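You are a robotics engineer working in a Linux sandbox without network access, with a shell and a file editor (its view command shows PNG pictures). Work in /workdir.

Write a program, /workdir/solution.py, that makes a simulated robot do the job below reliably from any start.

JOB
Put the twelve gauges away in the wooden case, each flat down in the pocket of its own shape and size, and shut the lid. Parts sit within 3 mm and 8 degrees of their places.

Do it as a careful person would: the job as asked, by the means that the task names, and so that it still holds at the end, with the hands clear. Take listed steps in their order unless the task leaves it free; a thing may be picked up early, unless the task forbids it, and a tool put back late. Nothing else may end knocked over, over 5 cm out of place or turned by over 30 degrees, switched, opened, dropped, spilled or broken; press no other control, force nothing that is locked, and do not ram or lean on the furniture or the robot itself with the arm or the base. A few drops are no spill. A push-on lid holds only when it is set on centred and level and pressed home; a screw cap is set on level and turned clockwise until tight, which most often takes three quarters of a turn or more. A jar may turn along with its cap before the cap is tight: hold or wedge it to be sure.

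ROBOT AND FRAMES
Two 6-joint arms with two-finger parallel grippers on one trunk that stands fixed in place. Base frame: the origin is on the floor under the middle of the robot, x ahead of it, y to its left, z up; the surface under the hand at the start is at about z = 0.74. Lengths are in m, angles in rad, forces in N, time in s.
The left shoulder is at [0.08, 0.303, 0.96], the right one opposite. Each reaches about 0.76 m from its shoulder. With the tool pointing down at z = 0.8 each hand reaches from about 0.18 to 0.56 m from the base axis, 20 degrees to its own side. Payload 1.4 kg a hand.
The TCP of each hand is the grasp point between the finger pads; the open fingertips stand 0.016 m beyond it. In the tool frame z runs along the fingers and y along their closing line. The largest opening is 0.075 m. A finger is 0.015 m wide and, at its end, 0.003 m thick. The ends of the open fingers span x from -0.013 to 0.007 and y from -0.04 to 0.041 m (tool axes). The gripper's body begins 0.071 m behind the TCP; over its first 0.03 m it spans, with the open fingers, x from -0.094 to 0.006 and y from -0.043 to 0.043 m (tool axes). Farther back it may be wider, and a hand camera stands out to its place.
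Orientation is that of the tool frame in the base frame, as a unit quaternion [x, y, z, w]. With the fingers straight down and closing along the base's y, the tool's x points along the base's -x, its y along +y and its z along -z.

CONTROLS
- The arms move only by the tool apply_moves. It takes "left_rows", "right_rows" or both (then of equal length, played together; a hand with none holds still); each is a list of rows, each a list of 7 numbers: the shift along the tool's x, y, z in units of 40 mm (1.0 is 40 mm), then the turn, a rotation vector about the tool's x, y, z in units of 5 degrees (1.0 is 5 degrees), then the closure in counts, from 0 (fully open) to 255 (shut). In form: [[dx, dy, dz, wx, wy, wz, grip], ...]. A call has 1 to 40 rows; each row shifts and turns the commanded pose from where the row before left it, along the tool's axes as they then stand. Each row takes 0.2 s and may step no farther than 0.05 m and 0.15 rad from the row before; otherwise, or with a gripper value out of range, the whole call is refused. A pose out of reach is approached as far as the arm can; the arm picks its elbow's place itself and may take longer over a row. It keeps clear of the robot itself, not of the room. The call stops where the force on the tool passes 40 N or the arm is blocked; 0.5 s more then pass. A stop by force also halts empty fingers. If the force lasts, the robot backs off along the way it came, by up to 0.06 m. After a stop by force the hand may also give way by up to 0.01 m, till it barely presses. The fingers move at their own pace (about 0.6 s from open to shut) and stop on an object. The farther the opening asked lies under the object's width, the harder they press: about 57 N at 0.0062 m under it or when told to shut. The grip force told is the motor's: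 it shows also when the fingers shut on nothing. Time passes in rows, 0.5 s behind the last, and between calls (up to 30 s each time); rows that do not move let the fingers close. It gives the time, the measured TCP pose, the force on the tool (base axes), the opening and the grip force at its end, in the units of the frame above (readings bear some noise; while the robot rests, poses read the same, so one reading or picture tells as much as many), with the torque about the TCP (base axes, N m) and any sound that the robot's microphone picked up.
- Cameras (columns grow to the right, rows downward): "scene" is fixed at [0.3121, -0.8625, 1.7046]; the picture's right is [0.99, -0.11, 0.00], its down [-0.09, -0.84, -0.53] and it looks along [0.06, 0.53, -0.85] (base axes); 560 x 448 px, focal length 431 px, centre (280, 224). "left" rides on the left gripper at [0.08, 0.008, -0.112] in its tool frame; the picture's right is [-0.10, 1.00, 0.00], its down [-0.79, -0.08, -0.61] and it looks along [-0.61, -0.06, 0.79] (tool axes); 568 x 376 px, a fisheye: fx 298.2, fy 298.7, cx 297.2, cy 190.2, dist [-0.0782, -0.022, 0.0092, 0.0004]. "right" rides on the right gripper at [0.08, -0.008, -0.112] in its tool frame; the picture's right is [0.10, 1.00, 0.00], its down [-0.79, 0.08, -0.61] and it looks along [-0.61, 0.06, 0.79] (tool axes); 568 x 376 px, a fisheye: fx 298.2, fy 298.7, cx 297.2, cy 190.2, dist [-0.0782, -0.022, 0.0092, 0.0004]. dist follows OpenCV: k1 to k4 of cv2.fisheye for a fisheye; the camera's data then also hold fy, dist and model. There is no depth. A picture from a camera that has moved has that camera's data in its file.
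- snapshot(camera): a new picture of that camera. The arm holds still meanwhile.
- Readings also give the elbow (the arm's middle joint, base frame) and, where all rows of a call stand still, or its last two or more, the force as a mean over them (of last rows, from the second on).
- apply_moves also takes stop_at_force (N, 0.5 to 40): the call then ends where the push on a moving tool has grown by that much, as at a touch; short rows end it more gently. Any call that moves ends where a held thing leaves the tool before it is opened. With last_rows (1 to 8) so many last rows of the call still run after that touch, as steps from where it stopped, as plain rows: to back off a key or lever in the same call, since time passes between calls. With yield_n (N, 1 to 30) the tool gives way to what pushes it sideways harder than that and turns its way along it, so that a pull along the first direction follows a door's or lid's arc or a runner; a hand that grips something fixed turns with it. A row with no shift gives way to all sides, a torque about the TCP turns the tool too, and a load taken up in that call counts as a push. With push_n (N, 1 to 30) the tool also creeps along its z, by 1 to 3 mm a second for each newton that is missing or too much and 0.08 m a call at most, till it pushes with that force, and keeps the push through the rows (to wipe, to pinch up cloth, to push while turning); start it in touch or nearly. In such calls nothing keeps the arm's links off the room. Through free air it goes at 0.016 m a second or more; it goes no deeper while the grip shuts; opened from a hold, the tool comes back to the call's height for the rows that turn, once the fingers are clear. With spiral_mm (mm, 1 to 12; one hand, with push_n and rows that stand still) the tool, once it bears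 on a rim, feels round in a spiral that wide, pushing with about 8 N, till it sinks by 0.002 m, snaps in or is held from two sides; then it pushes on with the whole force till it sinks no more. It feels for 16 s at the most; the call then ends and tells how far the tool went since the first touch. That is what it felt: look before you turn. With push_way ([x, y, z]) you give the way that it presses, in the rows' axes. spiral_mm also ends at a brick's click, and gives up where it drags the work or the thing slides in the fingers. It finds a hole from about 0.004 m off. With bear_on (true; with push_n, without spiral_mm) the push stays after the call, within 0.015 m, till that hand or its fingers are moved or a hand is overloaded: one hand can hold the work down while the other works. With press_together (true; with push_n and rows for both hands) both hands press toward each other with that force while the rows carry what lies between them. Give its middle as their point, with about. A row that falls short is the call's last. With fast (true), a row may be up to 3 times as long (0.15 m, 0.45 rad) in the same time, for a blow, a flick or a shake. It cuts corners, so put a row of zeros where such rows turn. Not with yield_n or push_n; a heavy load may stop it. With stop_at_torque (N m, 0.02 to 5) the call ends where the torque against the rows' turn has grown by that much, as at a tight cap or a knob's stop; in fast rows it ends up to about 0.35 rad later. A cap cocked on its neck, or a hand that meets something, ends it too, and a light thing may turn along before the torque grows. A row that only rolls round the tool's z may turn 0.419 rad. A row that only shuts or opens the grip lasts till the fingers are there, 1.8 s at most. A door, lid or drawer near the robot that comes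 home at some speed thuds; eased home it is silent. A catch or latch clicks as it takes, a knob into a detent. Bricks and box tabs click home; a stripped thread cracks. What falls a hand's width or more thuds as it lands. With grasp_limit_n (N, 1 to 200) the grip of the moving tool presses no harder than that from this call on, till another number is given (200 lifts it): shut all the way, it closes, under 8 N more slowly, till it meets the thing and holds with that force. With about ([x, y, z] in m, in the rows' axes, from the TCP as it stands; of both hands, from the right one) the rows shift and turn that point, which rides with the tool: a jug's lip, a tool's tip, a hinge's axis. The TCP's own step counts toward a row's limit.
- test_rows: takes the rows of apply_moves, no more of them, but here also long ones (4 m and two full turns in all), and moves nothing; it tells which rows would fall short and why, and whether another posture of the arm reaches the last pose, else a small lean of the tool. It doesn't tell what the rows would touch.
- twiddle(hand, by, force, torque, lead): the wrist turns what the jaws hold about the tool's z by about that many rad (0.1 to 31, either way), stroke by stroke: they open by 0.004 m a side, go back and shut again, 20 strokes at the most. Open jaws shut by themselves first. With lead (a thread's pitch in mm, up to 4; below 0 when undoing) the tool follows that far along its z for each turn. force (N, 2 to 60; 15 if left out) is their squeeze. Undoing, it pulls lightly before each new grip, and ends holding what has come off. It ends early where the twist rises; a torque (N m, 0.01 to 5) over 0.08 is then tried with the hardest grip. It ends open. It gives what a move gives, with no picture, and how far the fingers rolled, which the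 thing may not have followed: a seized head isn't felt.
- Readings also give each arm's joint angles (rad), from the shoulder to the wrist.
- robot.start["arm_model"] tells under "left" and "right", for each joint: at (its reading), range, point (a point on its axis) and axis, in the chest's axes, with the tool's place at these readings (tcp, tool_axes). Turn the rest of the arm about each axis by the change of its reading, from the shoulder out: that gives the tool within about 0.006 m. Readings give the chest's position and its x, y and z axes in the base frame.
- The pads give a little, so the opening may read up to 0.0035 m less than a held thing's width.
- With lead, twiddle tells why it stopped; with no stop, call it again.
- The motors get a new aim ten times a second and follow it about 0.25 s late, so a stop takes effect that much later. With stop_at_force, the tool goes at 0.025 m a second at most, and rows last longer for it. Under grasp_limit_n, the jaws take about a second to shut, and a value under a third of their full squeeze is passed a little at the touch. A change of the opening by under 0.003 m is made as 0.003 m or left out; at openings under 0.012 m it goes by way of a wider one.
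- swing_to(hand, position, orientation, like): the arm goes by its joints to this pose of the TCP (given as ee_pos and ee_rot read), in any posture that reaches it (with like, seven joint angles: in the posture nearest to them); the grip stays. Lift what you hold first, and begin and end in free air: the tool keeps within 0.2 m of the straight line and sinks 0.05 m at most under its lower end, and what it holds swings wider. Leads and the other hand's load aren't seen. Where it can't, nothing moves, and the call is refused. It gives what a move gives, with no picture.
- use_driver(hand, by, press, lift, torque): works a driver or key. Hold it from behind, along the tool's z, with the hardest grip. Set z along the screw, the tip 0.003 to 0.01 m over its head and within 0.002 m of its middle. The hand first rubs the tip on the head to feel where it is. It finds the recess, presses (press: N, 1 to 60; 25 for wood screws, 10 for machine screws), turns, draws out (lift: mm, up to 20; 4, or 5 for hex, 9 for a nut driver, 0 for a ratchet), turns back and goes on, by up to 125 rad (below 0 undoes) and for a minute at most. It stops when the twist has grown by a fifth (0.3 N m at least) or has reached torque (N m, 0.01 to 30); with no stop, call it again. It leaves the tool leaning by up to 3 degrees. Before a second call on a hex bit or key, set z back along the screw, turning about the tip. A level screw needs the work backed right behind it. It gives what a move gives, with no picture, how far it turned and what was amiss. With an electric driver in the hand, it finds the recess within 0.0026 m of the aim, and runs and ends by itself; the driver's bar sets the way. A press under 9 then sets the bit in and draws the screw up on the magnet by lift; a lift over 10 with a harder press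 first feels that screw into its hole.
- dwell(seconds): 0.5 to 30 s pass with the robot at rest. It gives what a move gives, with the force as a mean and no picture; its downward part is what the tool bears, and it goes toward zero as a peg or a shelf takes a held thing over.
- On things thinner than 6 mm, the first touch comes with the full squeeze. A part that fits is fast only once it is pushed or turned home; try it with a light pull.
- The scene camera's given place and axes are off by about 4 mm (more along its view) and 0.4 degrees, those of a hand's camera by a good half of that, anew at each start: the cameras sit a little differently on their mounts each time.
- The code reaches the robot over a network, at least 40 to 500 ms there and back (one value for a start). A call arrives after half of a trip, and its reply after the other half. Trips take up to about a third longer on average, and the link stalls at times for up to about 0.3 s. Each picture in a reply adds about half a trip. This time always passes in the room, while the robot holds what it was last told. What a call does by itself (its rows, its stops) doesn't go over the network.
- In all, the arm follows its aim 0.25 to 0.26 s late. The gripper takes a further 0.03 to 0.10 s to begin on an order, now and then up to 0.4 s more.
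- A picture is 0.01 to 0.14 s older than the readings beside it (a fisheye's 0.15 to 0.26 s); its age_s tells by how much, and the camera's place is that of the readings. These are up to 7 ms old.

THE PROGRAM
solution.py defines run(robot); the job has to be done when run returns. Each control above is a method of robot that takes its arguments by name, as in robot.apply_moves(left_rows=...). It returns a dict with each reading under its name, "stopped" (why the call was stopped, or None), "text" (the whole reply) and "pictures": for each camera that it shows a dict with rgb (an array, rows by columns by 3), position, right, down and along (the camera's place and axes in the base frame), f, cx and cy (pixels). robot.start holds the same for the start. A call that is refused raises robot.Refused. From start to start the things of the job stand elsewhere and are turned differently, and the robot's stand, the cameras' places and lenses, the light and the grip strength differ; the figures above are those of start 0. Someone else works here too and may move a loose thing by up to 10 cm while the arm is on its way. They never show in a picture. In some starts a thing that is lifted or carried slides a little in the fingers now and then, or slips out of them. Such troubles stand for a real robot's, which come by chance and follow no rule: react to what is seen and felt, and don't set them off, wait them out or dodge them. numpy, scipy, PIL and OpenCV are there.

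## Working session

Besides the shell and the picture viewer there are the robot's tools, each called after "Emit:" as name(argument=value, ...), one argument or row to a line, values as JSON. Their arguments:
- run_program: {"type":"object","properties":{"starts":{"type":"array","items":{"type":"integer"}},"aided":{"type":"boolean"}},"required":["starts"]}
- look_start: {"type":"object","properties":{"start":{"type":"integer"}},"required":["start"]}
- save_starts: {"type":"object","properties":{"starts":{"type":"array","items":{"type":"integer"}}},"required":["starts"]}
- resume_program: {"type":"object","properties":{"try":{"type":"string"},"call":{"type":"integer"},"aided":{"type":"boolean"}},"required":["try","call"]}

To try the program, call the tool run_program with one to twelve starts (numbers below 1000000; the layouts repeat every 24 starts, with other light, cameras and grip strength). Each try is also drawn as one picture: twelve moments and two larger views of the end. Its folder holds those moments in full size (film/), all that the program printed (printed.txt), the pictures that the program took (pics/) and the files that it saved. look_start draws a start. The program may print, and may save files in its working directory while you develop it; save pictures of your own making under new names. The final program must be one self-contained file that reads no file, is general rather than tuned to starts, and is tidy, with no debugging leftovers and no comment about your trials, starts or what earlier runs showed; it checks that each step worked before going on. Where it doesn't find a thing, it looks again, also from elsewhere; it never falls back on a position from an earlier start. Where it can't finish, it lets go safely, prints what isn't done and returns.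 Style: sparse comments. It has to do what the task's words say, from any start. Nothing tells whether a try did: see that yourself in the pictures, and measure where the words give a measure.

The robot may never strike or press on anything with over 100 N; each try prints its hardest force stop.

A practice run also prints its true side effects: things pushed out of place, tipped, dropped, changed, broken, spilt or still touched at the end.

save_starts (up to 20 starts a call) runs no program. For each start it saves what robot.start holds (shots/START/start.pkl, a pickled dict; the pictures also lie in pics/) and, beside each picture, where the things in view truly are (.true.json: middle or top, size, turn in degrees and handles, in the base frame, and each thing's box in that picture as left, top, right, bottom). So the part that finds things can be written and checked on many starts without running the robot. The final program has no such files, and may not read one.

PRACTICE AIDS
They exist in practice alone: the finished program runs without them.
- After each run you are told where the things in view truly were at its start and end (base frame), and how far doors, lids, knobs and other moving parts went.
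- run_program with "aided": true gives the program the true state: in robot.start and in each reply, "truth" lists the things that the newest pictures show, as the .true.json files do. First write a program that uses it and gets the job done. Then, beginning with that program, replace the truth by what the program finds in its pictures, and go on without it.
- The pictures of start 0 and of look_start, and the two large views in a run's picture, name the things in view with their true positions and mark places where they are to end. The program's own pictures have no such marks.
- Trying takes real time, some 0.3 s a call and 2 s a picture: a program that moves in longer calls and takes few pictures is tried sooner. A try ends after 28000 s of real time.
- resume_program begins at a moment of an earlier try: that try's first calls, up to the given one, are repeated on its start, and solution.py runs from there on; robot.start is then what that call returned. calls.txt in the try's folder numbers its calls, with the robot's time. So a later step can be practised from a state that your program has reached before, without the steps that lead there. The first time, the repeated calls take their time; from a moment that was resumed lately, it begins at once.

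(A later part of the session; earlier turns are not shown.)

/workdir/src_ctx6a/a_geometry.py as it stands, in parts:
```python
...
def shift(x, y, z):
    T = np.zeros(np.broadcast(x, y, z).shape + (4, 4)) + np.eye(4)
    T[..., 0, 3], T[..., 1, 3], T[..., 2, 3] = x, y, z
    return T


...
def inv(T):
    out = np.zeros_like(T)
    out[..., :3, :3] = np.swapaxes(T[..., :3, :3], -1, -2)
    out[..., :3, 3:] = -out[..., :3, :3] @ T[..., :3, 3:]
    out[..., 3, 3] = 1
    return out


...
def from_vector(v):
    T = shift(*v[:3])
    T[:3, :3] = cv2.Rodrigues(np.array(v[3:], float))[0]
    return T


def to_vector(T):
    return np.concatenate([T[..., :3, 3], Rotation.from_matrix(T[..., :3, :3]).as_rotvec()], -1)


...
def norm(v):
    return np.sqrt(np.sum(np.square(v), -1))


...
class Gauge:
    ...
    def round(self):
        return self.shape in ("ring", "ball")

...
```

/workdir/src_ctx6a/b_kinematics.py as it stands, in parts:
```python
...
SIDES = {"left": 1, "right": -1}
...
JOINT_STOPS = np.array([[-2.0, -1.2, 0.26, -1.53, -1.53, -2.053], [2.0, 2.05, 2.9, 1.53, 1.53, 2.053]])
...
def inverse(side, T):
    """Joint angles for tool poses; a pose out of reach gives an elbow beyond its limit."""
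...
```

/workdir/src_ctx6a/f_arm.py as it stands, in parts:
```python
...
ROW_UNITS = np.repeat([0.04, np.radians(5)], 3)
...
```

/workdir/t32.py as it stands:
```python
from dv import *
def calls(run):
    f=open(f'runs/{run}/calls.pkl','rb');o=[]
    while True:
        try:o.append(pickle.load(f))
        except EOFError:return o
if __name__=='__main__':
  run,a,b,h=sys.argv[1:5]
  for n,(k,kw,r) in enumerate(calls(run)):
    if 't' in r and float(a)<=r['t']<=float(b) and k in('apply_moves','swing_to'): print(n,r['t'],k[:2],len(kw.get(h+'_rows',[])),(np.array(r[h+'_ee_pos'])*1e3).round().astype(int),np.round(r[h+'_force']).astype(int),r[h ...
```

```bash
cd /workdir && cat > t42.py <<'EOF'
"""t42.py run t0 t1 hand : command vs measured per call"""
from t32 import *
def track(run,h):
    cmd=None;prev=None
    for n,(k,kw,r) in enumerate(calls(run)):
        if h+'_ee_pos' not in r: continue
        M=shift(*r[h+'_ee_pos']);M[:3,:3]=Rotation.from_quat(r[h+'_ee_rot']).as_matrix();C=[]
        if k=='swing_to' and kw['hand']==h:
            cmd=shift(*kw['position']);cmd[:3,:3]=Rotation.from_quat(kw['orientation']).as_matrix()
        for row in kw.get(h+'_rows',[]): cmd=cmd@from_vector(np.array(row[:6])*ROW_UNITS);C.append(cmd)
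        yield n,k,kw,r,M,C,prev
        if r.get('stopped'): cmd=M
        prev=M
if __name__=='__main__':
    run,a,b,h=sys.argv[1:5];I=lambda v:np.round(v).astype(int)
    for n,k,kw,r,M,C,P in track(run,h):
        if C and float(a)<=r['t']<=float(b):
            e=to_vector(inv(M)@C[-1])
            print(n,r['t'],len(C),'moved',I((M-P)[:3,3]*1e3),'lag %.0fmm %.0fmrad'%(norm(e[:3])*1e3,norm(e[3:])*1e3),'F',I(r[h+'_force']),r[h+'_opening'],(r['stopped'] or '')[8:17],I([norm((c-P)[:3,3])*1e3 for c in C]) if len(sys.argv)>5 else '')
EOF
python3 t42.py 015_start21 250 276 left v; python3 t42.py 015_start21 638 648 left v;python3 t42.py 015_start21 703 712 left v; python3 t42.py 015_start2 444 464 left v;  python3 t42.py 015_start22 550 560 right v; for s in 5 14 22; do echo "# $s"; grep -E "slide|drag|moved" runs/015_start$s/log.txt | grep -v TROUBLE | tr -s ' ' | cut -c1-110; done
```

```text
96 251.1 2 moved [ 0 -2  0] lag 17mm 29mrad F [ 8 -4  6] 0.024  [17 17]
97 253.4 9 moved [-5 -3  1] lag 53mm 200mrad F [ 9  1 -4] 0.0244  [41 42 44 47 50 53 56 58 59]
98 256.0 10 moved [-8 -2  0] lag 79mm 305mrad F [15  0 -3] 0.0244  [61 63 67 71 75 79 83 85 86 86]
99 259.0 12 moved [-25  -4   0] lag 103mm 417mrad F [20 -4 -2] 0.0244  [ 94  97 101 105 109 113 117 121 124 126 127 127]
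100 261.6 10 moved [-20   0   0] lag 115mm 472mrad F [17 -4 -1] 0.0244  [111 114 118 122 125 129 132 134 135 135]
101 264.0 9 moved [-19   2  -1] lag 118mm 487mrad F [20 -8 -1] 0.0244  [118 120 123 126 130 133 135 136 136]
102 266.0 7 moved [-11   1   0] lag 120mm 490mrad F [20 -7  0] 0.0244  [119 120 123 127 129 130 131]
103 268.0 7 moved [-12   1   0] lag 123mm 502mrad F [18 -4 -1] 0.0244  [122 124 127 130 133 134 135]
104 269.9 7 moved [-12   1   0] lag 125mm 507mrad F [20 -6 -1] 0.0244  [124 126 129 132 134 136 136]
105 271.9 7 moved [-12   0   0] lag 125mm 505mrad F [19 -4  0] 0.0244  [125 127 129 132 134 136 136]
106 274.4 7 moved [-6 -4  1] lag 131mm 517mrad F [ 2 -1 -2] 0.0244 in row 7  [125 127 129 132 134 135 135]
293 640.4 10 moved [5 0 1] lag 107mm 375mrad F [-24   4   1] 0.0244  [ 28  62  97  97 101 105 108 111 112 112]
294 643.0 10 moved [2 0 0] lag 144mm 511mrad F [-29   4   3] 0.0244  [122 124 129 133 137 141 144 146 147 146]
295 646.2 13 moved [25  9  0] lag 182mm 660mrad F [-31   9   2] 0.0244  [166 170 174 178 182 186 190 194 198 201 203 204 203]
296 647.4 12 moved [-2  1  1] lag 228mm 796mrad F [-3  0  1] 0.0244 in row 4  [200 203 206 210 213 216 220 223 225 227 227 227]
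334 705.3 11 moved [5 0 1] lag 112mm 399mrad F [-26   6   2] 0.0244  [ 29  64 100 102 105 108 111 114 116 117 117]
335 707.9 10 moved [2 0 0] lag 150mm 548mrad F [-29   7   2] 0.0244  [128 131 134 138 142 146 149 151 152 152]
336 710.0 14 moved [3 2 0] lag 207mm 736mrad F [-4  0  2] 0.0244 in row 8  [174 177 180 184 188 191 195 198 202 205 207 209 210 209]
194 444.4 2 moved [1 0 0] lag 14mm 28mrad F [-2  0  4] 0.0262  [14 14]
195 446.7 8 moved [-4 -6  1] lag 53mm 127mrad F [ 6 10  2] 0.0262  [45 48 52 56 58 60 61 61]
196 449.4 10 moved [ -8 -14   1] lag 69mm 175mrad F [ 7 11  2] 0.0262  [58 61 65 70 74 78 81 83 84 84]
197 452.3 11 moved [-14 -18   0] lag 79mm 225mrad F [ 6 14  0] 0.0262  [ 75  77  81  85  88  92  95  98 100 100 100]
198 454.8 9 moved [-11 -11   0] lag 86mm 255mrad F [ 8 12  1] 0.0262  [ 82  84  88  92  95  98 100 100 100]
199 457.4 9 moved [-13 -11   0] lag 95mm 305mrad F [ 7 15  1] 0.0262  [ 93  95  99 102 106 108 109 110 110]
200 459.7 8 moved [-11  -6   0] lag 105mm 350mrad F [10 11  0] 0.0262  [102 104 108 112 114 115 116 115]
201 462.5 8 moved [-8 -4  0] lag 120mm 406mrad F [-1  2 -2] 0.0262 in row 8  [111 117 120 124 126 127 128 127]
237 551.1 5 moved [0 0 0] lag 117mm 428mrad F [-20  -9   3] 0.0242  [114 117 118 118 118]
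238 552.8 5 moved [1 0 0] lag 125mm 454mrad F [-20  -7   3] 0.0242  [122 124 126 126 125]
239 554.6 5 moved [1 0 0] lag 132mm 483mrad F [-21  -8   3] 0.0242  [129 132 133 133 133]
240 556.3 5 moved [1 0 0] lag 139mm 510mrad F [-22  -7   3] 0.0242  [136 139 140 140 140]
241 558.5 5 moved [5 1 1] lag 153mm 560mrad F [0 1 2] 0.0242 in row 5  [143 157 158 158 158]
# 5
# 14
# 22
 287.4 == slide right [-22. -93. -2.4] 6 6 expect [ 36.5 -42.1 209.5] goal [ 34.8 -40.2 199.8]
 303.8 drag [-3.8 -4.6 0. ] [-7.9 -6.6 -0.8] [ 33.5 -29.7 27.2] 0.0245
 306.2 drag [-5.6 -6.1 0. ] [-9.1 -7.9 -0.6] [ 32.4 -33.7 26.6] 0.0245
 308.9 drag [-7.6 -7.8 0. ] [-5.1 -3.3 -0.7] [ 22.6 -19.9 3.2] 0.0242
 311.2 drag [-8.7 -8.5 0. ] [-4.3 -1.3 -0.7] [12.3 -9.6 -9.5] 0.0242
 313.5 drag [-9.6 -8.8 0. ] [-3.4 -0.7 -1. ] [ 10.1 -4. -19.9] 0.0242
 518.8 == slide right [-22. -93. -2.4] 6 5 expect [ -16.5 40.1 -214.9] goal [ -17. 41.3 -221.5]
 539.7 drag [3.7 4.7 0. ] [6.5 4.3 0.3] [-17.6 18.1 -25.6] 0.0242
 542.2 drag [5.1 5.7 0. ] [8.4 4.1 0.3] [-24.7 15. -26.7] 0.0242
 544.6 drag [7. 6.6 0. ] [8.4 2. 0.1] [-20.6 7.7 -16.5] 0.0242
 547.1 drag [8.8 7. 0. ] [ 8. -0.3 0. ] [-18.3 -1.2 -3.8] 0.0242
 549.4 drag [10.6 6.9 0. ] [ 6.3 -2.1 0.2] [-16.1 -4.8 8.6] 0.0242
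 551.1 drag [12. 6.5 0. ] [ 6.7 -1.9 0.4] [-18.3 -2.9 14.1] 0.0242
 552.8 drag [13.4 6. 0. ] [ 6.8 -2. 0.4] [-19.4 -7.5 14.1] 0.0242
 554.6 drag [14.9 5.6 0. ] [ 6.7 -2.3 0.4] [-20.4 -6.9 16.9] 0.0242
 556.3 drag [16.4 5.1 0. ] [ 6.2 -2.5 0.6] [-20.1 -7.6 18.4] 0.0242
```

```bash
cd /workdir && cat > t43.py <<'EOF'
from t42 import *
I=lambda v:np.round(v).astype(int)
for run,a,b,h in (('015_start21',262,276,'left'),('015_start21',638,648,'left'),('015_start21',672,681,'left'),('015_start21',703,712,'left'),('015_start21',730,737,'left'),('015_start2',455,464,'left'),('015_start2',680,693,'right'),('015_start22',554,560,'right')):
    for n,k,kw,r,M,C,P in track(run,h):
        if C and a<=r['t']<=b:
            s=SIDES[h];print(n,'cmd',I(inverse(s,C[-1])*100),'lag0',I((inverse(s,C[-1])-inverse(s,P))*1e3),'lag1',I((inverse(s,C[-1])-inverse(s,M))*1e3),'z %.3f'%C[-1][2,3],(r['stopped'] or '')[8:17])
    print()
print(JOINT_STOPS)
EOF
python3 t43.py
```

```text
101 cmd [-48  97 132 129   6 -49] lag0 [-34 -24 174 356  75 -18] lag1 [-24  26  70 384  75  24] z 0.792 
102 cmd [-48  93 141 126   2 -52] lag0 [-32 -16 156 351  36 -12] lag1 [-23  23  81 382  46  23] z 0.792 
103 cmd [-50  89 149 123   1 -56] lag0 [-34 -15 160 357  36 -15] lag1 [-24  28  79 392  42  21] z 0.792 
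104 cmd [-51  86 156 120   1 -60] lag0 [-38  -8 152 365  41 -19] lag1 [-27  30  79 393  45  22] z 0.793 
105 cmd [-53  82 163 118   1 -65] lag0 [-43  -3 145 364  50 -21] lag1 [-31  32  79 389  54  18] z 0.793 
106 cmd [-54  79 169 114   5 -69] lag0 [-49   0 140 356  86 -28] lag1 [-38  29  92 388  84  20] z 0.793 in row 7 

293 cmd [-48  71 160  36 -23 -70] lag0 [  56   23 -124 -240  -96   44] lag1 [  44   -5  -70 -285 -110   35] z 0.808 
294 cmd [-46  73 153  29 -23 -66] lag0 [  63   18 -139 -355 -110   73] lag1 [  52   -8  -93 -397 -133   59] z 0.825 
295 cmd [-43  76 144  18 -27 -62] lag0 [  75   12 -178 -510 -174   95] lag1 [  41  -20 -117 -495 -163   -4] z 0.859 
296 cmd [-43  78 136   9 -24 -59] lag0 [  48    4 -198 -581 -134   24] lag1 [  47    5 -199 -588 -139    9] z 0.889 in row 4 

314 cmd [-59  90 126  63 -11  93] lag0 [  68   21 -134 -280 -121  152] lag1 [  65    0  -95 -315 -124  145] z 0.808 
315 cmd [-57  92 118  53 -14 100] lag0 [  87   19 -172 -416 -154  209] lag1 [  55  -15 -104 -442 -156  133] z 0.833 
316 cmd [-56  94 110  45 -13 105] lag0 [  65    7 -182 -522 -152  190] lag1 [  50  -15 -137 -538 -150  143] z 0.858 in row 10

334 cmd [-40  88 129  42 -12 -45] lag0 [  33   32 -148 -265  -40   30] lag1 [  28    0  -85 -313  -44   27] z 0.815 
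335 cmd [-39  91 120  37 -11 -42] lag0 [  35   35 -178 -371  -39   57] lag1 [  28   -4 -105 -439  -58   52] z 0.833 
336 cmd [-38  94 109  26 -14 -39] lag0 [  38   28 -214 -546  -85   79] lag1 [  34   17 -190 -561  -84   50] z 0.871 in row 8 

352 cmd [-38  97 114  27 -14 -38] lag0 [  10   37 -160 -262   19   12] lag1 [   8    6  -87 -320   12   16] z 0.833 
353 cmd [-38 101 103  22 -13 -36] lag0 [  10   48 -194 -371   23   37] lag1 [   5    2  -96 -462    8   36] z 0.856 
354 cmd [-38 105  91  12 -11 -34] lag0 [   7   43 -223 -561   21   54] lag1 [   7   40 -216 -572   19   46] z 0.900 in row 5 

199 cmd [-102  112   96  107   26   19] lag0 [-120   46  -17  167  215 -134] lag1 [-90  33   7 151 220 -65] z 0.773 
200 cmd [-105  113   94  113   26   13] lag0 [-117   51  -10  218  221 -125] lag1 [-94  43   7 200 228 -73] z 0.773 
201 cmd [-108  115   92  119   29    7] lag0 [-122   62  -16  258  257 -130] lag1 [-105   42   26  218  274  -77] z 0.774 in row 8 

299 cmd [ 65  87 126  38   7  36] lag0 [ -15   38 -195 -413   13   99] lag1 [ -18   -9 -101 -396   14    1] z 0.833 
300 cmd [ 64  92 115  41  11  39] lag0 [ -31   45 -209 -357   54   35] lag1 [ -31  -15  -94 -373   48  -32] z 0.837 
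301 cmd [ 62  99 104  51  16  40] lag0 [ -48   50 -202 -275   98  -21] lag1 [ -46  -10  -89 -379   97  -24] z 0.828 
302 cmd [ 60 106  91  55  21  45] lag0 [ -63   58 -227 -341  141   27] lag1 [ -58  -20  -73 -385  120  -42] z 0.833 
303 cmd [ 59 100  93  58  24  43] lag0 [ -68  -72  -46 -355  151  -69] lag1 [ -70  -66  -57 -332  152  -78] z 0.851 in row 6 

239 cmd [ 72  65 172  39  14 -89] lag0 [ -31  -14  -90 -362  135  -95] lag1 [ -32  -16  -87 -364  133  -97] z 0.808 
240 cmd [ 72  65 172  38  16 -90] lag0 [ -37  -18  -90 -382  159 -105] lag1 [ -36  -19  -89 -381  157 -104] z 0.812 
241 cmd [ 71  60 172  36  19 -90] lag0 [ -41  -64  -92 -397  180 -112] lag1 [ -34  -59  -90 -386  180 -110] z 0.836 in row 5 

[[-2.  -1.2  0.3 -1.5 -1.5 -2.1]
 [ 2.   2.   2.9  1.5  1.5  2.1]]
```

```bash
cd /workdir && cat seg.sh; ./seg.sh 015_start21 0 135 | cut -c1-170; python3 t42.py 015_start21 50 80 right
```

```text
# seg.sh run t0 t1 [exclude]
awk -v a=$2 -v b=$3 '$1>=a && $1<=b' runs/$1/log.txt | grep -Ev "${4:-fit case|settle}" | tr -s ' ' | sed 's/\[ /[/g; s/\. /  /g; s/\.\]/]/g; s/ \]/]/g' | tr -s ' ' | cut -c1-120 | awk '/ pic /{printf "\n%d %s:",$1,$3;next}{$1="";printf "%s",$0}'; echo
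15 66.5 15 moved [  51 -254  -90] lag 49mm 177mrad F [ 2 10  3] 0.0744  
18 72.9 25 moved [ 4  6 -3] lag 76mm 220mrad F [-6  0  6] 0.0748 in row 22 
21 75.5 2 moved [0 0 0] lag 1mm 0mrad F [-2  1  3] 0.0748  
22 77.9 9 moved [-30 -14  24] lag 6mm 9mrad F [4 3 2] 0.0752  bash: ./seg.sh: Permission denied
```

```bash
cd /workdir && chmod +x seg.sh; ./seg.sh 015_start21 0 135 | cut -c1-250; cat lv.py dv.py
```

```text
0 1:
0 2: fit left 25/26 [1.2 1.2 -4 -0.8 -1.6 -0.8]
0 3: fit right 24/26 [-5.4 1.2 2.4 -1 -2.1 -0.2] fit lid 165/192 [-0.1 -0.3 -0.2 -6.6 -0.7 0.5]
11 4:
20 5: fit right 26/26 [-0 0 0.1 -0 0.6 0.1]
27 6:
32 7: == prepare [122.8 -23.1 400 ] cpu 72 extra 1 == lid right [112 45.8] 0.04 [153 -150 20]
67 8: fit lid 28/69 [0.2 0.1 -0 -3.1 3.2 -0.2] STOPPED call 18 stopped in row 22 (right hand): the force on the tool passed its limit at 40 N (the readings are f
77 9: fit lid 166/192 [-0.1 -0.3 -0.1 -366.9 -0.1 0.3]
80 10: fit lid 45/54 [-0.6 0.5 -0.1 11.8 0.4 0.1] TROUBLE stopped in row 22 (right hand): the force on the tool passed its limit @prepare>clear_the_way>swing>stroke == prepare [122.8 -22.8 405.4] cpu 133 extra 1 == lid right [111.8 45.7] 0.04 [153 -1
114 11:
123 12: miss [-4.4 1.7 -0.3 -4.8 -11.9 -1.3]
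128 13: miss [0.5 -1.6 -0.3 2.1 1.5 2.3]
"""lv.py run k.. : pictures with the believed lid (after case fit)"""
from dv import *
ims=[]
for a in sys.argv[1:]:
    if '_' in a: run=a;continue
    S,p=load(run,int(a));ok=S.track_case(p);im=p.rgb.clip(0,255).astype(np.uint8)[...,::-1].copy();cv2.putText(im,run+' '+a+' case %s'%ok,(4,14),0,.45,(0,255,255))
    P=S.belief.pose('lid')
    for q in p.pixels(carry(P,lid_edges((inv(P)@p.pose)[:3,3])[:,:3])): cv2.circle(im,np.round(q).astype(int),1,(0,255,0),-1)
    ims.append(im)
mont(ims,min(3,len(ims)),'v/m.png')
import os;os.environ['OPENBLAS_NUM_THREADS']='1'
from lib import *;from mont import mont
import pickle,glob,sys,time
cv2.setNumThreads(1);np.set_printoptions(linewidth=200,suppress=True,precision=1)
BY={g.name:g for g in GAUGES}
try: BY[REST.name]=REST
except NameError: pass
class R: pass
def load(run,k):
    """scene state just before picture k of a run, and the picture"""
    d=pickle.load(open(f'runs/{run}/st/{k:03d}.pkl','rb'));r=R();r.start=pickle.load(open(f'runs/{run}/calls.pkl','rb'))[2];S=Scene(r)
    vars(S.belief).update(d['belief'])
    for n,a in S.arms.items(): vars(a).update(d['arms'][n])
    S.lying={BY[n]:p for n,p in d['lying'].items()};S.seated={BY[n] for n in d['seated']};S.held=BY.get(d['held']);S.finger_fits=d['ff'];S.table=d['table'];S.d=d
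    if 'finds' in d: S.table_votes=d['tv'].astype(float);S.finds=[Find({BY[n]:v for n,v in a.items()},{BY[n]:v for n,v in b.items()},w,h) for a,b,w,h in d['finds']]
    return S,S.develop(d['cam'],d['data'])
def tpose(d,g):
    t=d['truth'].get(g.name);return t and flat(*t['centre'][:2],t['centre'][2]-g.height/2,np.radians(t['yaw'])*(not g.round))
def crop(p,P,g,half=70,z=4,draw=True,gamma=.6):
    c=p.pixels((P@up(g.height/2))[None,:3,3])[0];M=np.array([[z,0,z*(half-c[0])],[0,z,z*(half-c[1])]])
    im=cv2.warpAffine((255*(p.rgb.clip(0,255)/255)**gamma).astype(np.uint8),M,(int(2*half*z),)*2,flags=cv2.INTER_CUBIC)[...,::-1].copy()
    if draw:
        for q in p.pixels(carry(P,gauge_edges(g,(inv(P)@p.pose)[:3,3])[:,:3])): cv2.circle(im,np.round(M@[*q,1]).astype(int),1,(0,255,0),-1)
    return im
def npics(run): return len(glob.glob(f'runs/{run}/st/*.pkl'))
if __name__=='__main__':
    ims=[]
    for a in sys.argv[1:]:
        if '_' in a: run=a;continue
        S,p=load(run,int(a));im=p.rgb.clip(0,255).astype(np.uint8)[...,::-1].copy();cv2.putText(im,run+' '+a,(4,14),0,.45,(0,255,255));ims.append(im)
    mont(ims,min(3,len(ims)),'v/m.png')
```

```bash
cd /workdir && python3 lv.py 015_start21 7 8 9 10 11 12
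```

```text
(no output)
```

View /workdir/v/m.png

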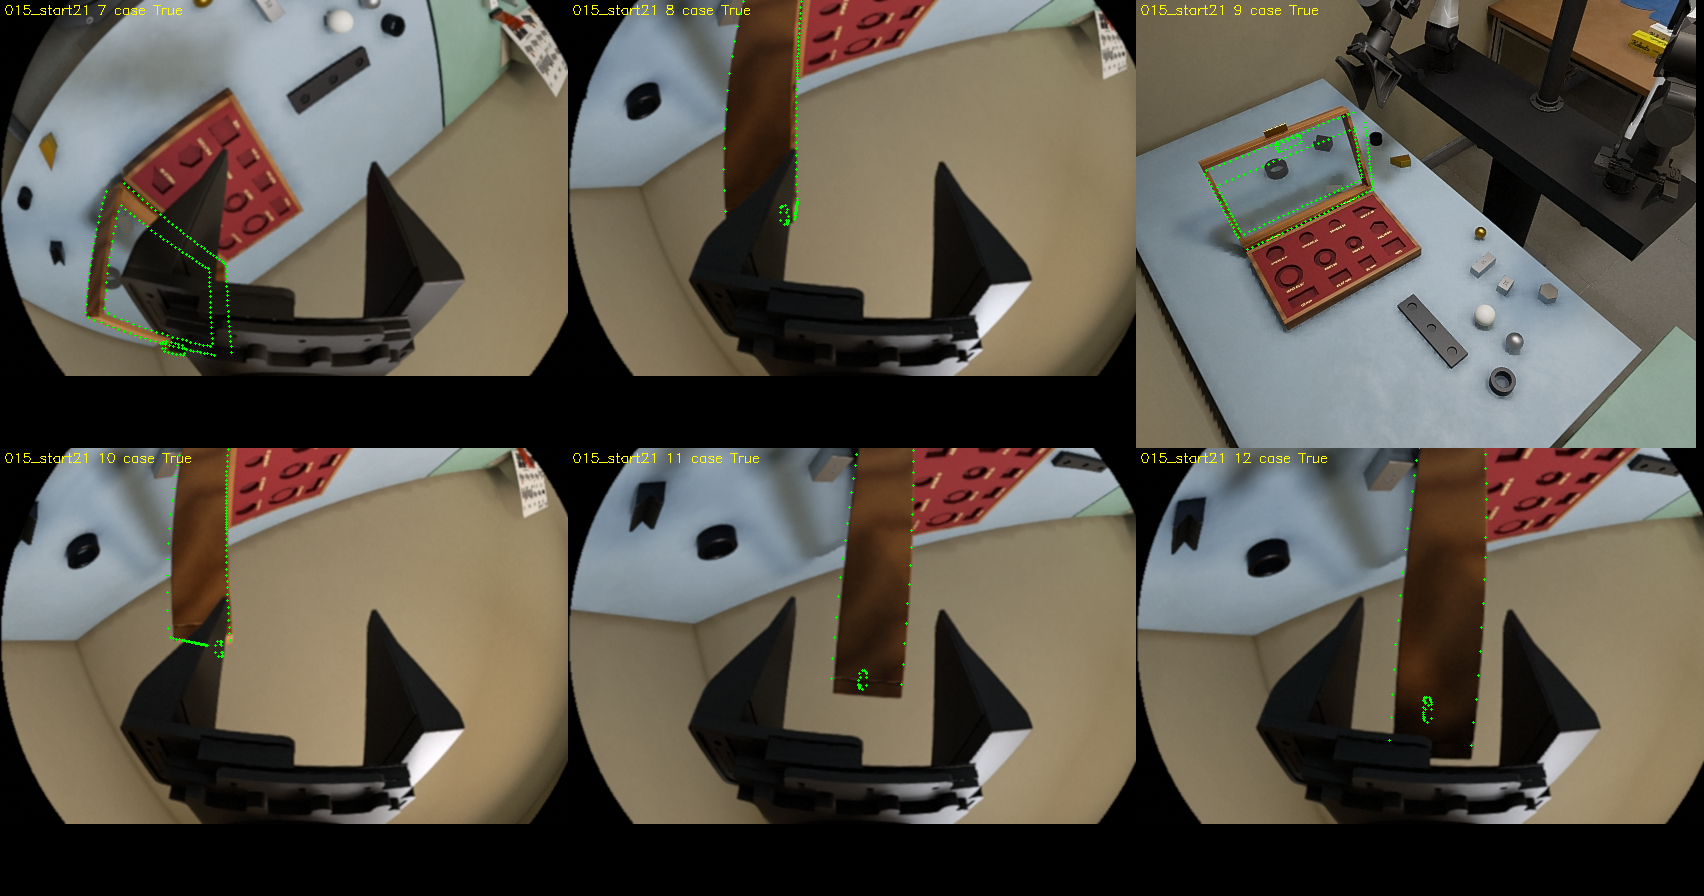

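```bash
cd /workdir && ./seg.sh 015_start3 40 200 | cut -c1-200;  ./seg.sh 015_start3 365 500 | cut -c1-200; ./seg.sh 015_start3 1455 1601 | cut -c1-200
```

```text
45 8:
51 9:
65 10: == prepare [0 0 0] cpu 17 extra 2 == lid right [112 0] 0.05 [0 -229 16.5]
90 11: fit lid 72/106 [-7.3 -3.9 1.1 -2.7 -10.3 9.4]
97 12: fit lid 64/98 [-1.6 -3 3.6 10.6 -2.1 -0.8] miss [-1.5 -1.6 -6.4 -0.1 -1.6 6.4]
105 13: fit lid 56/101 [-2 -3.5 3.8 6.4 -3.7 1.4] miss [-3.9 1.8 0.2 -4.3 -15 2.2]
112 14: fit lid 64/96 [0.1 -0.3 0 0.7 -0.4 -5.4] miss [-0.8 -2.2 -7.7 2 5.5 -0.5]
118 15: fit lid 58/108 [0.2 0.2 -0 3.2 0.2 0.3]
122 16: fit lid 68/100 [-2.3 -3 0.5 -23.9 -6.8 1.4] TROUBLE the hand does not get to its place @prepare>clear_the_way>swing>stroke>close_in == prepare [0.1 -0.1 -0.1] cpu 33 extra 2 == lid right [112 
141 17: fit lid 71/102 [-1 -2.2 0.2 5 -1.8 0.6]
149 18: fit lid 64/96 [0.1 0.5 0.9 9.8 0.8 -2.8] miss [-1.5 -1.8 -7.3 8.1 8.6 4.5]
158 19: fit lid 68/103 [-0.9 -1 0.9 3.4 0.1 0.3] miss [-0.9 0.7 -0.6 5.7 5.6 2.2] short -1.8892482548690142 0.0494
189 20: fit lid 67/180 [0.1 -0.1 -0.3 9.5 -0.2 0.6]
193 21: == angle gauge right tilt 4 cost 6.7 [580 -240] cpu 45 extra 2

375 38:
384 39: miss [-1.1 -2.6 5.5 7.7 -4.2 8.4]
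390 40: miss [1.3 -2.7 7.4 7.6 3.6 -5.9]
397 41: miss [1.2 -2.6 7.3 8.3 3.4 -4.9]
404 42:
409 43:
409 44:
415 45: TROUBLE the hand does not get to its place @prepare>clear_the_way>swing>stroke>close_in == prepare [0.4 -0.2 0.2] cpu 105 extra 2 !sr 50mm 1deg == lid right [0 112] 0.05 [0 -229 16.5]
432 46:
442 47: miss [-0.7 -1.9 3.6 4.8 -3.2 3.4]
448 48: miss [-0.1 -1.3 4 4.1 -0.5 3 ]
454 49: miss [0.1 -0.4 4.1 5.2 0.9 0.1] short 2.04034596741712 0.0499 short -0.22261069196623587 0.0498
483 50: fit lid 77/129 [0.2 0.1 -0 -5.9 0.4 0.3]
487 51: fit lid 65/94 [-0.2 -4.7 -0.5 -29.8 -6.3 -0.6] == angle gauge right tilt 0 cost 3.4 None cpu 124 extra 2 !sr 50mm 1deg

1455 168: fit gauge 17/24 [-0.1 1.1 0.6 -1.8 -0.7 -0 ]
1465 169: fit gauge 24/24 [-0 0.1 -0.3 0.5 1.1 -0.9]
1470 170: fit gauge 21/24 [-0.1 0.1 -0.1 4.3 0.3 -0.5] rehearsal [-0.3 -0.2 -0.4 4.6 16.3 4.6]
1478 171: down 0 [0.8 0.5 0.8 3.7 -9.6 0.4] [-0.2 0.9 0 ] True 0.95
1486 172: SITS long gauge block 0.91 22 [0.8 0.6 0.1 -0 0.1 -1.1] [-0.2 0.9 0 ] == lid right [112 0] 0.05 [0 -229 16.5]
1502 173: fit lid 75/108 [-1.1 -7.4 4.6 22.9 -10 -1.2]
1509 174: fit lid 56/97 [1 -1.2 1.6 7.9 -4.1 -5.6] miss [0.7 -2.3 -8.6 20.3 8.8 -2 ] STOPPED call 643 stopped in row 4 (right hand): the force on the tool passed its limit at 40 N (the readings are
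1518 175: fit lid 57/104 [0.3 0.2 -0.1 2.4 0.7 0.4]
1523 176: fit lid 65/96 [-0.3 0.2 -1.6 -27.1 -1.3 -1.2] TROUBLE stopped in row 4 (right hand): the force on the tool passed its limit @<lambda>>swing>stroke>close_in>app == lid left [112 0] 0.05 [0 -2
1538 177: fit lid 76/99 [-0.1 0 1.9 32.7 -3.9 -4.3]
1548 178: fit lid 52/89 [-0.8 0.9 -1 0.4 -1.5 -1.3] miss [7.3 3.8 -2.2 -0.4 11 3.2]
1555 179: fit lid 60/95 [0.4 0.3 0.2 2.5 -0.7 -2.9] miss [-3.3 -2.3 0.9 8 -9.3 -8.2]
1561 180: fit lid 60/93 [-0 0.3 -0.4 -0.2 -0.9 -2 ] miss [0.5 0.4 -0.4 2.4 0.7 1 ] TEXT heard: thud short -2.3619661583400586 0.0492
1591 181: fit lid 101/176 [5.6 -1.9 -0.2 46.7 -0 7.4]
1595 182: fit lid 56/114 [-2 1.5 1.6 -47.3 -0.5 0.2] == end 12 0.23630511707226773 cpu 177 extra 2 !sr 13mm 1deg
```

```bash
cd /workdir && python3 lv.py 015_start3 173 174 175 12 13 41; python3 t42.py 015_start3 1495 1516 right v; cat > t44.py <<'EOF'
"""t44.py run call hand : commanded joints per row"""
from t42 import *
run,c,h=sys.argv[1:4];I=lambda v:np.round(v).astype(int)
for n,k,kw,r,M,C,P in track(run,h):
    if n==int(c):
        s=SIDES[h];print('before',I(inverse(s,P)*1e3))
        for x in C: print(I(inverse(s,x)*1e3),I(x[:3,3]*1e3))
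        print('after',I(inverse(s,M)*1e3),r[h+'_joint angles'],I(M[:3,3]*1e3))
EOF
python3 t44.py 015_start3 643 right | head -12
```

```text
635 1498.2 15 moved [275 333  18] lag 34mm 92mrad F [-6 -4  4] 0.0746  [ 15  40  80 121 161 200 239 276 311 346 379 404 421 429 429]
640 1508.3 22 moved [ 28   1 -23] lag 17mm 51mrad F [-6 -3 -1] 0.0746  [ 9  9 22 27 30 31 30 14 16 18 21 24 27 29 32 35 38 41 43 44 45 45]
643 1512.1 18 moved [ -4  -2 -12] lag 7mm 19mrad F [8 4 3] 0.0746 in row 4  [14 19 27 35 44 47 48 48 16 15 14 13 13 13 14 14 14 15]
646 1515.4 2 moved [ 4  2 -4] lag 5mm 11mrad F [7 5 4] 0.0746  [2 2]
before [ 503  969  417 1140  190  392]
[ 516  952  408 1170  185  400] [ 560  -32 1003]
[ 518  934  423 1174  186  403] [ 557  -33 1007]
[ 522  918  425 1191  189  407] [ 552  -33 1014]
[ 526  897  437 1199  199  414] [ 548  -35 1020]
[ 530  893  405 1214  234  429] [ 549  -38 1032]
[ 533  890  399 1219  241  432] [ 548  -38 1035]
[ 534  886  401 1216  242  432] [ 548  -37 1037]
[ 534  887  399 1214  234  429] [ 548  -36 1037]
[ 515  940  431 1194  212  411] [ 555  -40 1000]
[ 515  942  434 1190  209  407] [555 -40 998]
[ 513  945  439 1183  204  402] [556 -40 995]
```

View /workdir/v/m.png

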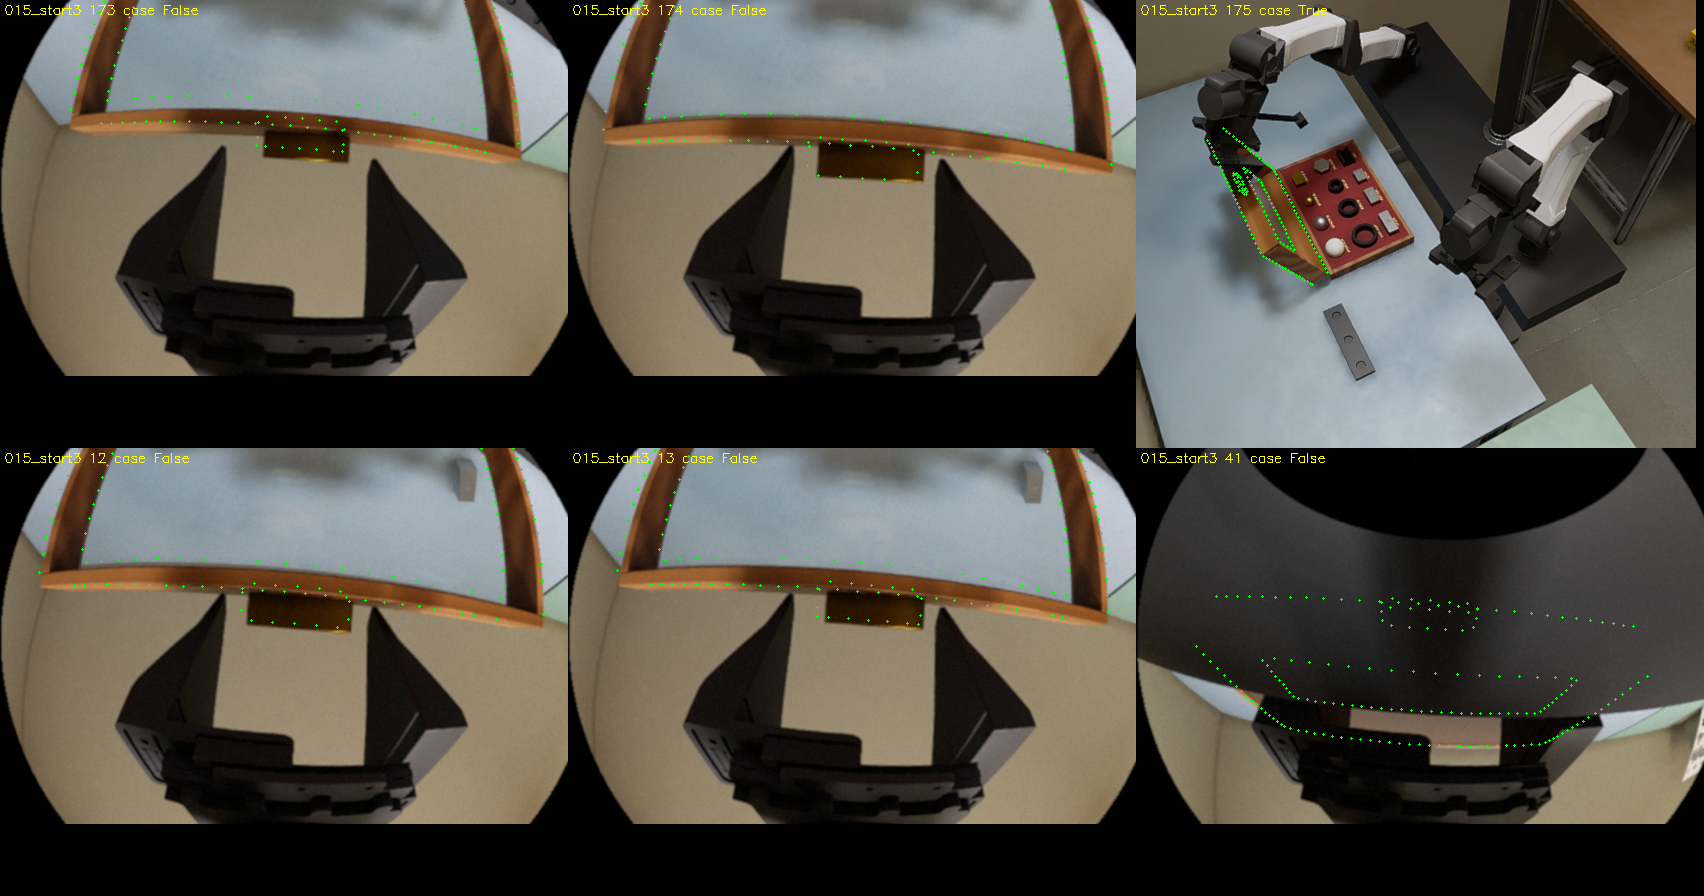

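```bash
cd /workdir && sed -n '75,202p' src/a_geometry.py; cat src/b_kinematics.py; grep -n "def lid_edges" -A32 src/d_vision.py
```

```text
def lean_of(T):
    return np.arccos(np.clip(np.abs(T[..., 2, 2]), 0, 1))


def wrap(angle, period=2 * np.pi):
    return (angle + period / 2) % period - period / 2


def norm(v):
    return np.sqrt(np.sum(np.square(v), -1))


def unit(v):
    return v / (norm(v)[..., None] + 1e-12)


def corners(low, high):
    return np.array(list(itertools.product(*zip(low, high))))


def rectangle(length, width):
    return np.array([[-1, -1], [1, -1], [1, 1], [-1, 1]]) * [length / 2, width / 2]


def polygon(radius, count, phase=0.0):
    angles = phase + np.arange(count) * 2 * np.pi / count
    return radius * np.c_[np.cos(angles), np.sin(angles)]


def normals_of(outline):
    return unit(np.roll(outline, -1, 0) - outline)[:, ::-1] * [1, -1]


def inset(outline, points):
    """How far points lie inside a convex outline."""
    normals = normals_of(outline)
    return np.min(np.sum(outline * normals, 1) - points[..., :2] @ normals.T, -1)


# ---------------------------------------------------------------- the things

TABLE = 0.74
RIM = TABLE + 0.032
INSERT = -0.003
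POCKET_DEPTH = 0.009
PLAY = 0.001
BEVEL = 0.0002
CASE_BOX = (-0.165, -0.105, -0.032), (0.165, 0.105, 0.0)
LID_BOX = (-0.165, -0.212, 0.0), (0.165, -0.002, 0.040)
TAB_BOX = (-0.025, -0.229, 0.011), (0.025, -0.212, 0.017)
LID_OPEN = np.radians(112)


def lid_frame(angle):
    return shift(0, 0.107, 0) @ rot(0, -np.asarray(angle))


@dataclass(frozen=True, eq=False)
class Gauge:
    """Its frame lies in the middle of its foot; `turns` counts the ways it fits its pocket."""
    name: str
    shape: str
    finish: str
    outline: np.ndarray
    height: float
    pocket: tuple
    turns: int
    bore: float = 0.0
    balance: float = 0.0

    @property
    def round(self):
        return self.shape in ("ring", "ball")

    @property
    def radius(self):
        return norm(self.outline).max()

    @property
    def box(self):
        return (*self.outline.min(0), 0.0), (*self.outline.max(0), self.height)

    @property
    def weight(self):
        area = cv2.contourArea(self.outline.astype(np.float32)) - np.pi * self.bore ** 2
        volume = area * self.height * {"ball": 0.67, "vee": 0.87}.get(self.shape, 1)
        return 9.81 * volume * (3900 if self.finish == "white" else 7900)

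    @property
    def depth(self):
        return 0.245 * self.height if self.shape == "ball" else POCKET_DEPTH

    @property
    def seat(self):
        return shift(*self.pocket, INSERT - self.depth)

    def middle(self, pose):
        return (pose @ up(self.height / 2))[..., :3, 3]


def block(name, length, pocket):
    return Gauge(name + " gauge block", "prism", "steel", rectangle(length, 0.024), 0.024, pocket, 2)


def ring(name, outer, inner, pocket):
    return Gauge(name + " ring gauge", "ring", "black", polygon(outer / 2, 24), 0.024, pocket, 24, inner / 2)


def ball(name, finish, size, pocket):
    return Gauge(name + " master sphere", "ball", finish, polygon(size / 2, 24), size, pocket, 24)


WEDGE = np.array([[-0.026, -0.012], [0.026, -0.012], [0.002, 0.012], [-0.026, 0.012]])
GAUGES = (
    block("long", 0.058, (-0.108, -0.068)),
    block("medium", 0.04267, (-0.022, -0.068)),
    block("short", 0.032, (0.045, -0.068)),
    Gauge("vee block", "vee", "black", rectangle(0.044, 0.032), 0.028, (0.116, -0.064), 2),
    ring("large", 0.058, 0.04267, (-0.112, -0.005)),
    ring("medium", 0.047, 0.030, (-0.026, -0.005)),
    ring("small", 0.036, 0.020, (0.046, -0.005)),
    Gauge("hexagon gauge", "prism", "steel", polygon(0.02078, 6, np.pi / 6), 0.024, (0.116, 0.0), 6),
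    Gauge("angle gauge", "prism", "brass", WEDGE, 0.024, (0.116, 0.066), 1, balance=-0.007),
    ball("large", "white", 0.04267, (-0.112, 0.068)),
    ball("medium", "steel", 0.035, (-0.036, 0.068)),
    ball("small", "brass", 0.028, (0.036, 0.068)),
)
REST = Gauge("sphere rest", "prism", "black", rectangle(0.17, 0.044), 0.012, None, 2)
# ---------------------------------------------------------------- kinematics

SIDES = {"left": 1, "right": -1}
UPPER_ARM, FOREARM, ELBOW_BEND, WRIST = 0.264, 0.25224, 0.24018, 0.0739
WRIST_TO_TCP = np.array([0.044, 0.0, 0.1664])
JOINT_LOW = np.array([-1.7, -0.8, 0.52, -1.47, -1.42, -1.99])
JOINT_HIGH = np.array([1.7, 1.95, 2.75, 1.47, 1.42, 1.99])
JOINT_SLACK = np.array([0.2, 0.05, 0.08, 0.035, 0.07, 0.035])
JOINT_STOPS = np.array([[-2.0, -1.2, 0.26, -1.53, -1.53, -2.053], [2.0, 2.05, 2.9, 1.53, 1.53, 2.053]])
PARKED = {side: np.array([0.35 * side, -0.35, 1.95, 1.25, 0.0, 0.0]) for side in SIDES.values()}
WIDE = 0.075
PINCH = np.array([-0.001, 0.0, 0.008])
FINGERTIP = np.array([[-0.011, 0.0, 0.015], [0.006, 0.0, 0.015]])


def shoulder(side):
    return np.array([0.06, 0.3 * side, 0.96])


def links(side, q):
    """Frames of the upper arm, forearm, wrist and tool."""
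    upper = flat(*shoulder(side), q[..., 0]) @ shift(0.02, 0, 0) @ rot(1, q[..., 1])
    fore = upper @ up(UPPER_ARM) @ rot(1, q[..., 2] - ELBOW_BEND)
    wrist = fore @ up(FOREARM) @ rot(1, q[..., 3] + ELBOW_BEND)
    tool = wrist @ up(WRIST) @ rot(0, q[..., 4]) @ rot(2, q[..., 5]) @ shift(*WRIST_TO_TCP)
    return upper, fore, wrist, tool


def forward(side, q):
    return links(side, np.asarray(q))[3]


def inverse(side, T):
    """Joint angles for tool poses; a pose out of reach gives an elbow beyond its limit."""
    w = T[..., :3, 3] - T[..., :3, :3] @ WRIST_TO_TCP - shoulder(side)
    swing = np.arctan2(w[..., 1], w[..., 0])
    R = rot(2, -swing) @ T
    pitch = np.arctan2(R[..., 0, 2], R[..., 2, 2]) % (2 * np.pi)
    out = norm(w[..., :2]) - 0.02 - WRIST * np.sin(pitch)
    rise = w[..., 2] - WRIST * np.cos(pitch)
    cosine = (out ** 2 + rise ** 2 - UPPER_ARM ** 2 - FOREARM ** 2) / (2 * UPPER_ARM * FOREARM)
    bend = np.arccos(np.clip(cosine, -1, 1))
    lift = np.arctan2(out, rise) - np.arctan2(FOREARM * np.sin(bend), UPPER_ARM + FOREARM * np.cos(bend))
    elbow = bend + ELBOW_BEND
    return np.stack([swing, lift, elbow, pitch - lift - elbow, -np.arcsin(np.clip(R[..., 1, 2], -1, 1)),
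                     np.arctan2(R[..., 1, 0], R[..., 1, 1])], -1)


def aim(yaw, tilt, bank=0.0):
    """Tool pose about its pinch point: fingers down, then tilted toward `yaw` and banked sideways."""
    return rot(2, yaw) @ rot(0, bank) @ rot(1, np.pi - np.asarray(tilt)) @ shift(*-PINCH)


def grid(*axes):
    return [a.ravel() for a in np.meshgrid(*axes, indexing="ij")]


# ---------------------------------------------------------------- clearance

LINK_BALLS = (
    np.array([[0, 0, 0.13, 0.045], [0, 0, 0.2, 0.047], [0, 0, 0.264, 0.055]]),
    np.array([[-0.05, 0, 0.05, 0.05], [-0.036, 0, 0.105, 0.043], [-0.024, 0, 0.155, 0.042],
              [-0.012, 0, 0.205, 0.044]]),
    np.array([[0, 0, 0, 0.046], [-0.07, 0, 0.072, 0.049], [0, 0, 0.06, 0.04]]),
)
HAND_BALLS = np.array([
    [-0.044, 0, -0.125, 0.038], [-0.074, 0.026, -0.082, 0.029], [-0.074, -0.026, -0.082, 0.029],
    [-0.014, 0.026, -0.082, 0.029], [-0.014, -0.026, -0.082, 0.029], [0.008, 0, -0.122, 0.014],
    [0.032, 0, -0.121, 0.014], [0.056, 0, -0.12, 0.014], [0.086, 0, -0.12, 0.021]])
# x, distance from the pad, z, radius
FINGER_BALLS = np.array([
    [0.002, 0.001, 0.0125, 0.0035], [0.003, 0.002, 0.0, 0.0035], [-0.01, 0.002, 0.0, 0.0035],
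    [0.002, 0.004, -0.015, 0.006], [-0.02, 0.004, -0.015, 0.006], [-0.001, 0.008, -0.032, 0.01],
    [-0.03, 0.006, -0.032, 0.01], [-0.005, 0.012, -0.055, 0.017], [-0.031, 0.012, -0.057, 0.016],
    [-0.057, 0.011, -0.059, 0.016], [-0.083, 0.01, -0.062, 0.016]])
TRUNK_BOXES = (((-0.08, -0.435, 0.785), (0.168, 0.435, 0.848)), ((-0.08, -0.04, 0.8), (0.01, 0.04, 1.8)),
               ((0.01, 0.25, 0.8), (0.125, 0.35, 1.01)), ((0.01, -0.35, 0.8), (0.125, -0.25, 1.01)))


def arm_balls(side, q, opening, load=None):
    """Centres and radii of balls that cover the arm and what it holds."""
    fingers = [(FINGER_BALLS + [0, opening / 2, 0, 0]) * [1, s, 1, 1] for s in (1, -1)]
    groups = LINK_BALLS + (np.vstack([HAND_BALLS, *fingers] + ([] if load is None else [load])),)
    centres = [carry(frame, group[:, :3]) for frame, group in zip(links(side, q), groups)]
    return np.concatenate(centres, -2), np.concatenate([group[:, 3] for group in groups])


def load_balls(gauge, in_hand):
    if gauge.shape == "ball":
        return np.c_[carry(in_hand, np.array([[0, 0, gauge.radius]])), gauge.radius]
    outline = gauge.outline[::3] if gauge.round else gauge.outline
    points = np.c_[outline - 0.006 * unit(outline), np.full(len(outline), 0.008)]
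    return np.c_[carry(in_hand, points), np.full(len(points), 0.008)]


@dataclass
class Solid:
    """A box, or the upright cylinder inside it."""
    frame: np.ndarray
    box: tuple
    round: bool = False

    def distance(self, points):
        low, high = np.array(self.box)
        local = np.abs(carry(inv(self.frame), points.reshape(-1, 3)) - (low + high) / 2).T
        if self.round:
            local[0], local[1] = np.hypot(local[0], local[1]), -1
        gap = local - (high - low)[:, None] / 2
        outside = np.sqrt(np.sum(np.maximum(gap, 0) ** 2, 0))
        return (outside + np.minimum(gap.max(0), 0)).reshape(points.shape[:-1])

    def corners(self):
        return carry(self.frame, corners(*self.box))


@dataclass
class Walls:
    outline: np.ndarray

    def distance(self, points):
        return inset(self.outline, points)


def case_solids(case, lid_angle):
    lid = case @ lid_frame(lid_angle)
    return [Solid(case, CASE_BOX), Solid(lid, LID_BOX), Solid(lid, TAB_BOX)]


TRUNK = [Solid(np.eye(4), box) for box in TRUNK_BOXES]


class Space:
    """What one arm has to keep clear of."""

    def __init__(self, arm, solids, opening, load=None, other_q=None):
        self.side, self.error, self.solids, self.opening, self.load = arm.side, arm.usual_error, solids, opening, load
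        self.other_arm = arm_balls(-arm.side, PARKED[-arm.side] if other_q is None else other_q, WIDE)

    def gaps(self, q):
        """Distances of the arm from the table and from everything else."""
        centres, radii = arm_balls(self.side, q, self.opening, self.load)
        others, sizes = self.other_arm
        squares = np.sum(centres ** 2, -1)[..., None] + np.sum(others ** 2, -1) - 2 * centres @ others.T
        nearest = np.min([solid.distance(centres) for solid in self.solids]
                         + [(np.sqrt(np.abs(squares)) - sizes).min(2) - 0.025], 0)
        # The robot guards its own body by the joints' readings, not by their true angles.
        as_read = arm_balls(self.side, q - self.error, self.opening, self.load)[0]
        nearest[:, 3:] = np.min([nearest[:, 3:], TRUNK[0].distance(as_read[:, 3:]) - 0.005]
                                + [solid.distance(centres[:, 3:]) for solid in TRUNK], 0)
        own = norm(centres[:, 10:, None] - centres[:, None, :6]) - radii[:6]
        nearest[:, 10:] = np.minimum(nearest[:, 10:], own.min(2) + 0.012)
        return (centres[..., 2] - radii).min(1) - TABLE, (nearest - radii).min(1)

    def clearance(self, q):
        return np.minimum(*self.gaps(q))

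    def headroom(self, q):
        """Clearance for travel, which keeps well above whatever lies on the table."""
        table, rest = self.gaps(q)
        return np.minimum(0.38 * table, rest)
214:def lid_edges(eye):
215-    """The outline of the frame, of its window and of its tab."""
216-    parts = [prism_edges(rectangle(0.05, 0.017) - [0, 0.2205], 0.011, 0.017, eye, 0.01)]
217-    for size, sense in (((0.33, 0.21), -1), ((0.313, 0.193), 1)):
218-        outline = rectangle(*size) - [0, 0.107]
219-        wall_seen = sense * np.sum(normals_of(outline) * (eye[:2] - outline), 1) < 0
220-        for z, face_seen in ((0.0, eye[2] < 0), (0.04, eye[2] > 0.04)):
221-            edges = loop(outline, z, 0.012, sense * np.sign(eye[2] - z) * TO_FRAME, 1.0 * (wall_seen != face_seen))
222-            other_face = edges[:, :3] + (eye - edges[:, :3]) * (0.04 - 2 * z) / (eye[2] - z)
223-            parts.append(edges[(sense < 0) | (inset(outline, other_face) > 0)])
224-    return np.vstack(parts)
225-
226-
227-def lid_hulls():
228-    outline = raised(rectangle(0.321, 0.201) - [0, 0.107], 0.02)
229-    rails = pieces(outline, np.roll(outline, -1, 0), 0.055)
230-    halves = np.abs(rails[:, 3:6]) * 1.2 + [0.0045, 0.0045, 0.02]
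231-    return [corners(at - half, at + half) for at, half in zip(rails[:, :3], halves)] + [corners(*TAB_BOX)]
232-
233-
234-# ---------------------------------------------------------------- fitting
235-
236-def edge_frames(picture, T, edges):
237-    """Pixels, normals and half spans of pieces, and how each moves along its normal with the pose."""
238-    points = edges[:, :3]
239-    pixels = picture.project(carry(T, points + 1e-5 * np.eye(4, 3)[:, None]))
240-    slopes = (pixels[:3] - pixels[3]) / 1e-5
241-    spans = np.einsum("kni,nk->ni", slopes, edges[:, 3:6])
242-    normals = unit(spans)[:, ::-1] * [-1, 1]
243-    pull = np.einsum("kni,ni->nk", slopes, normals)
244-    return pixels[3], normals, spans, np.c_[pull, np.cross(points, pull)]
245-
246-
```

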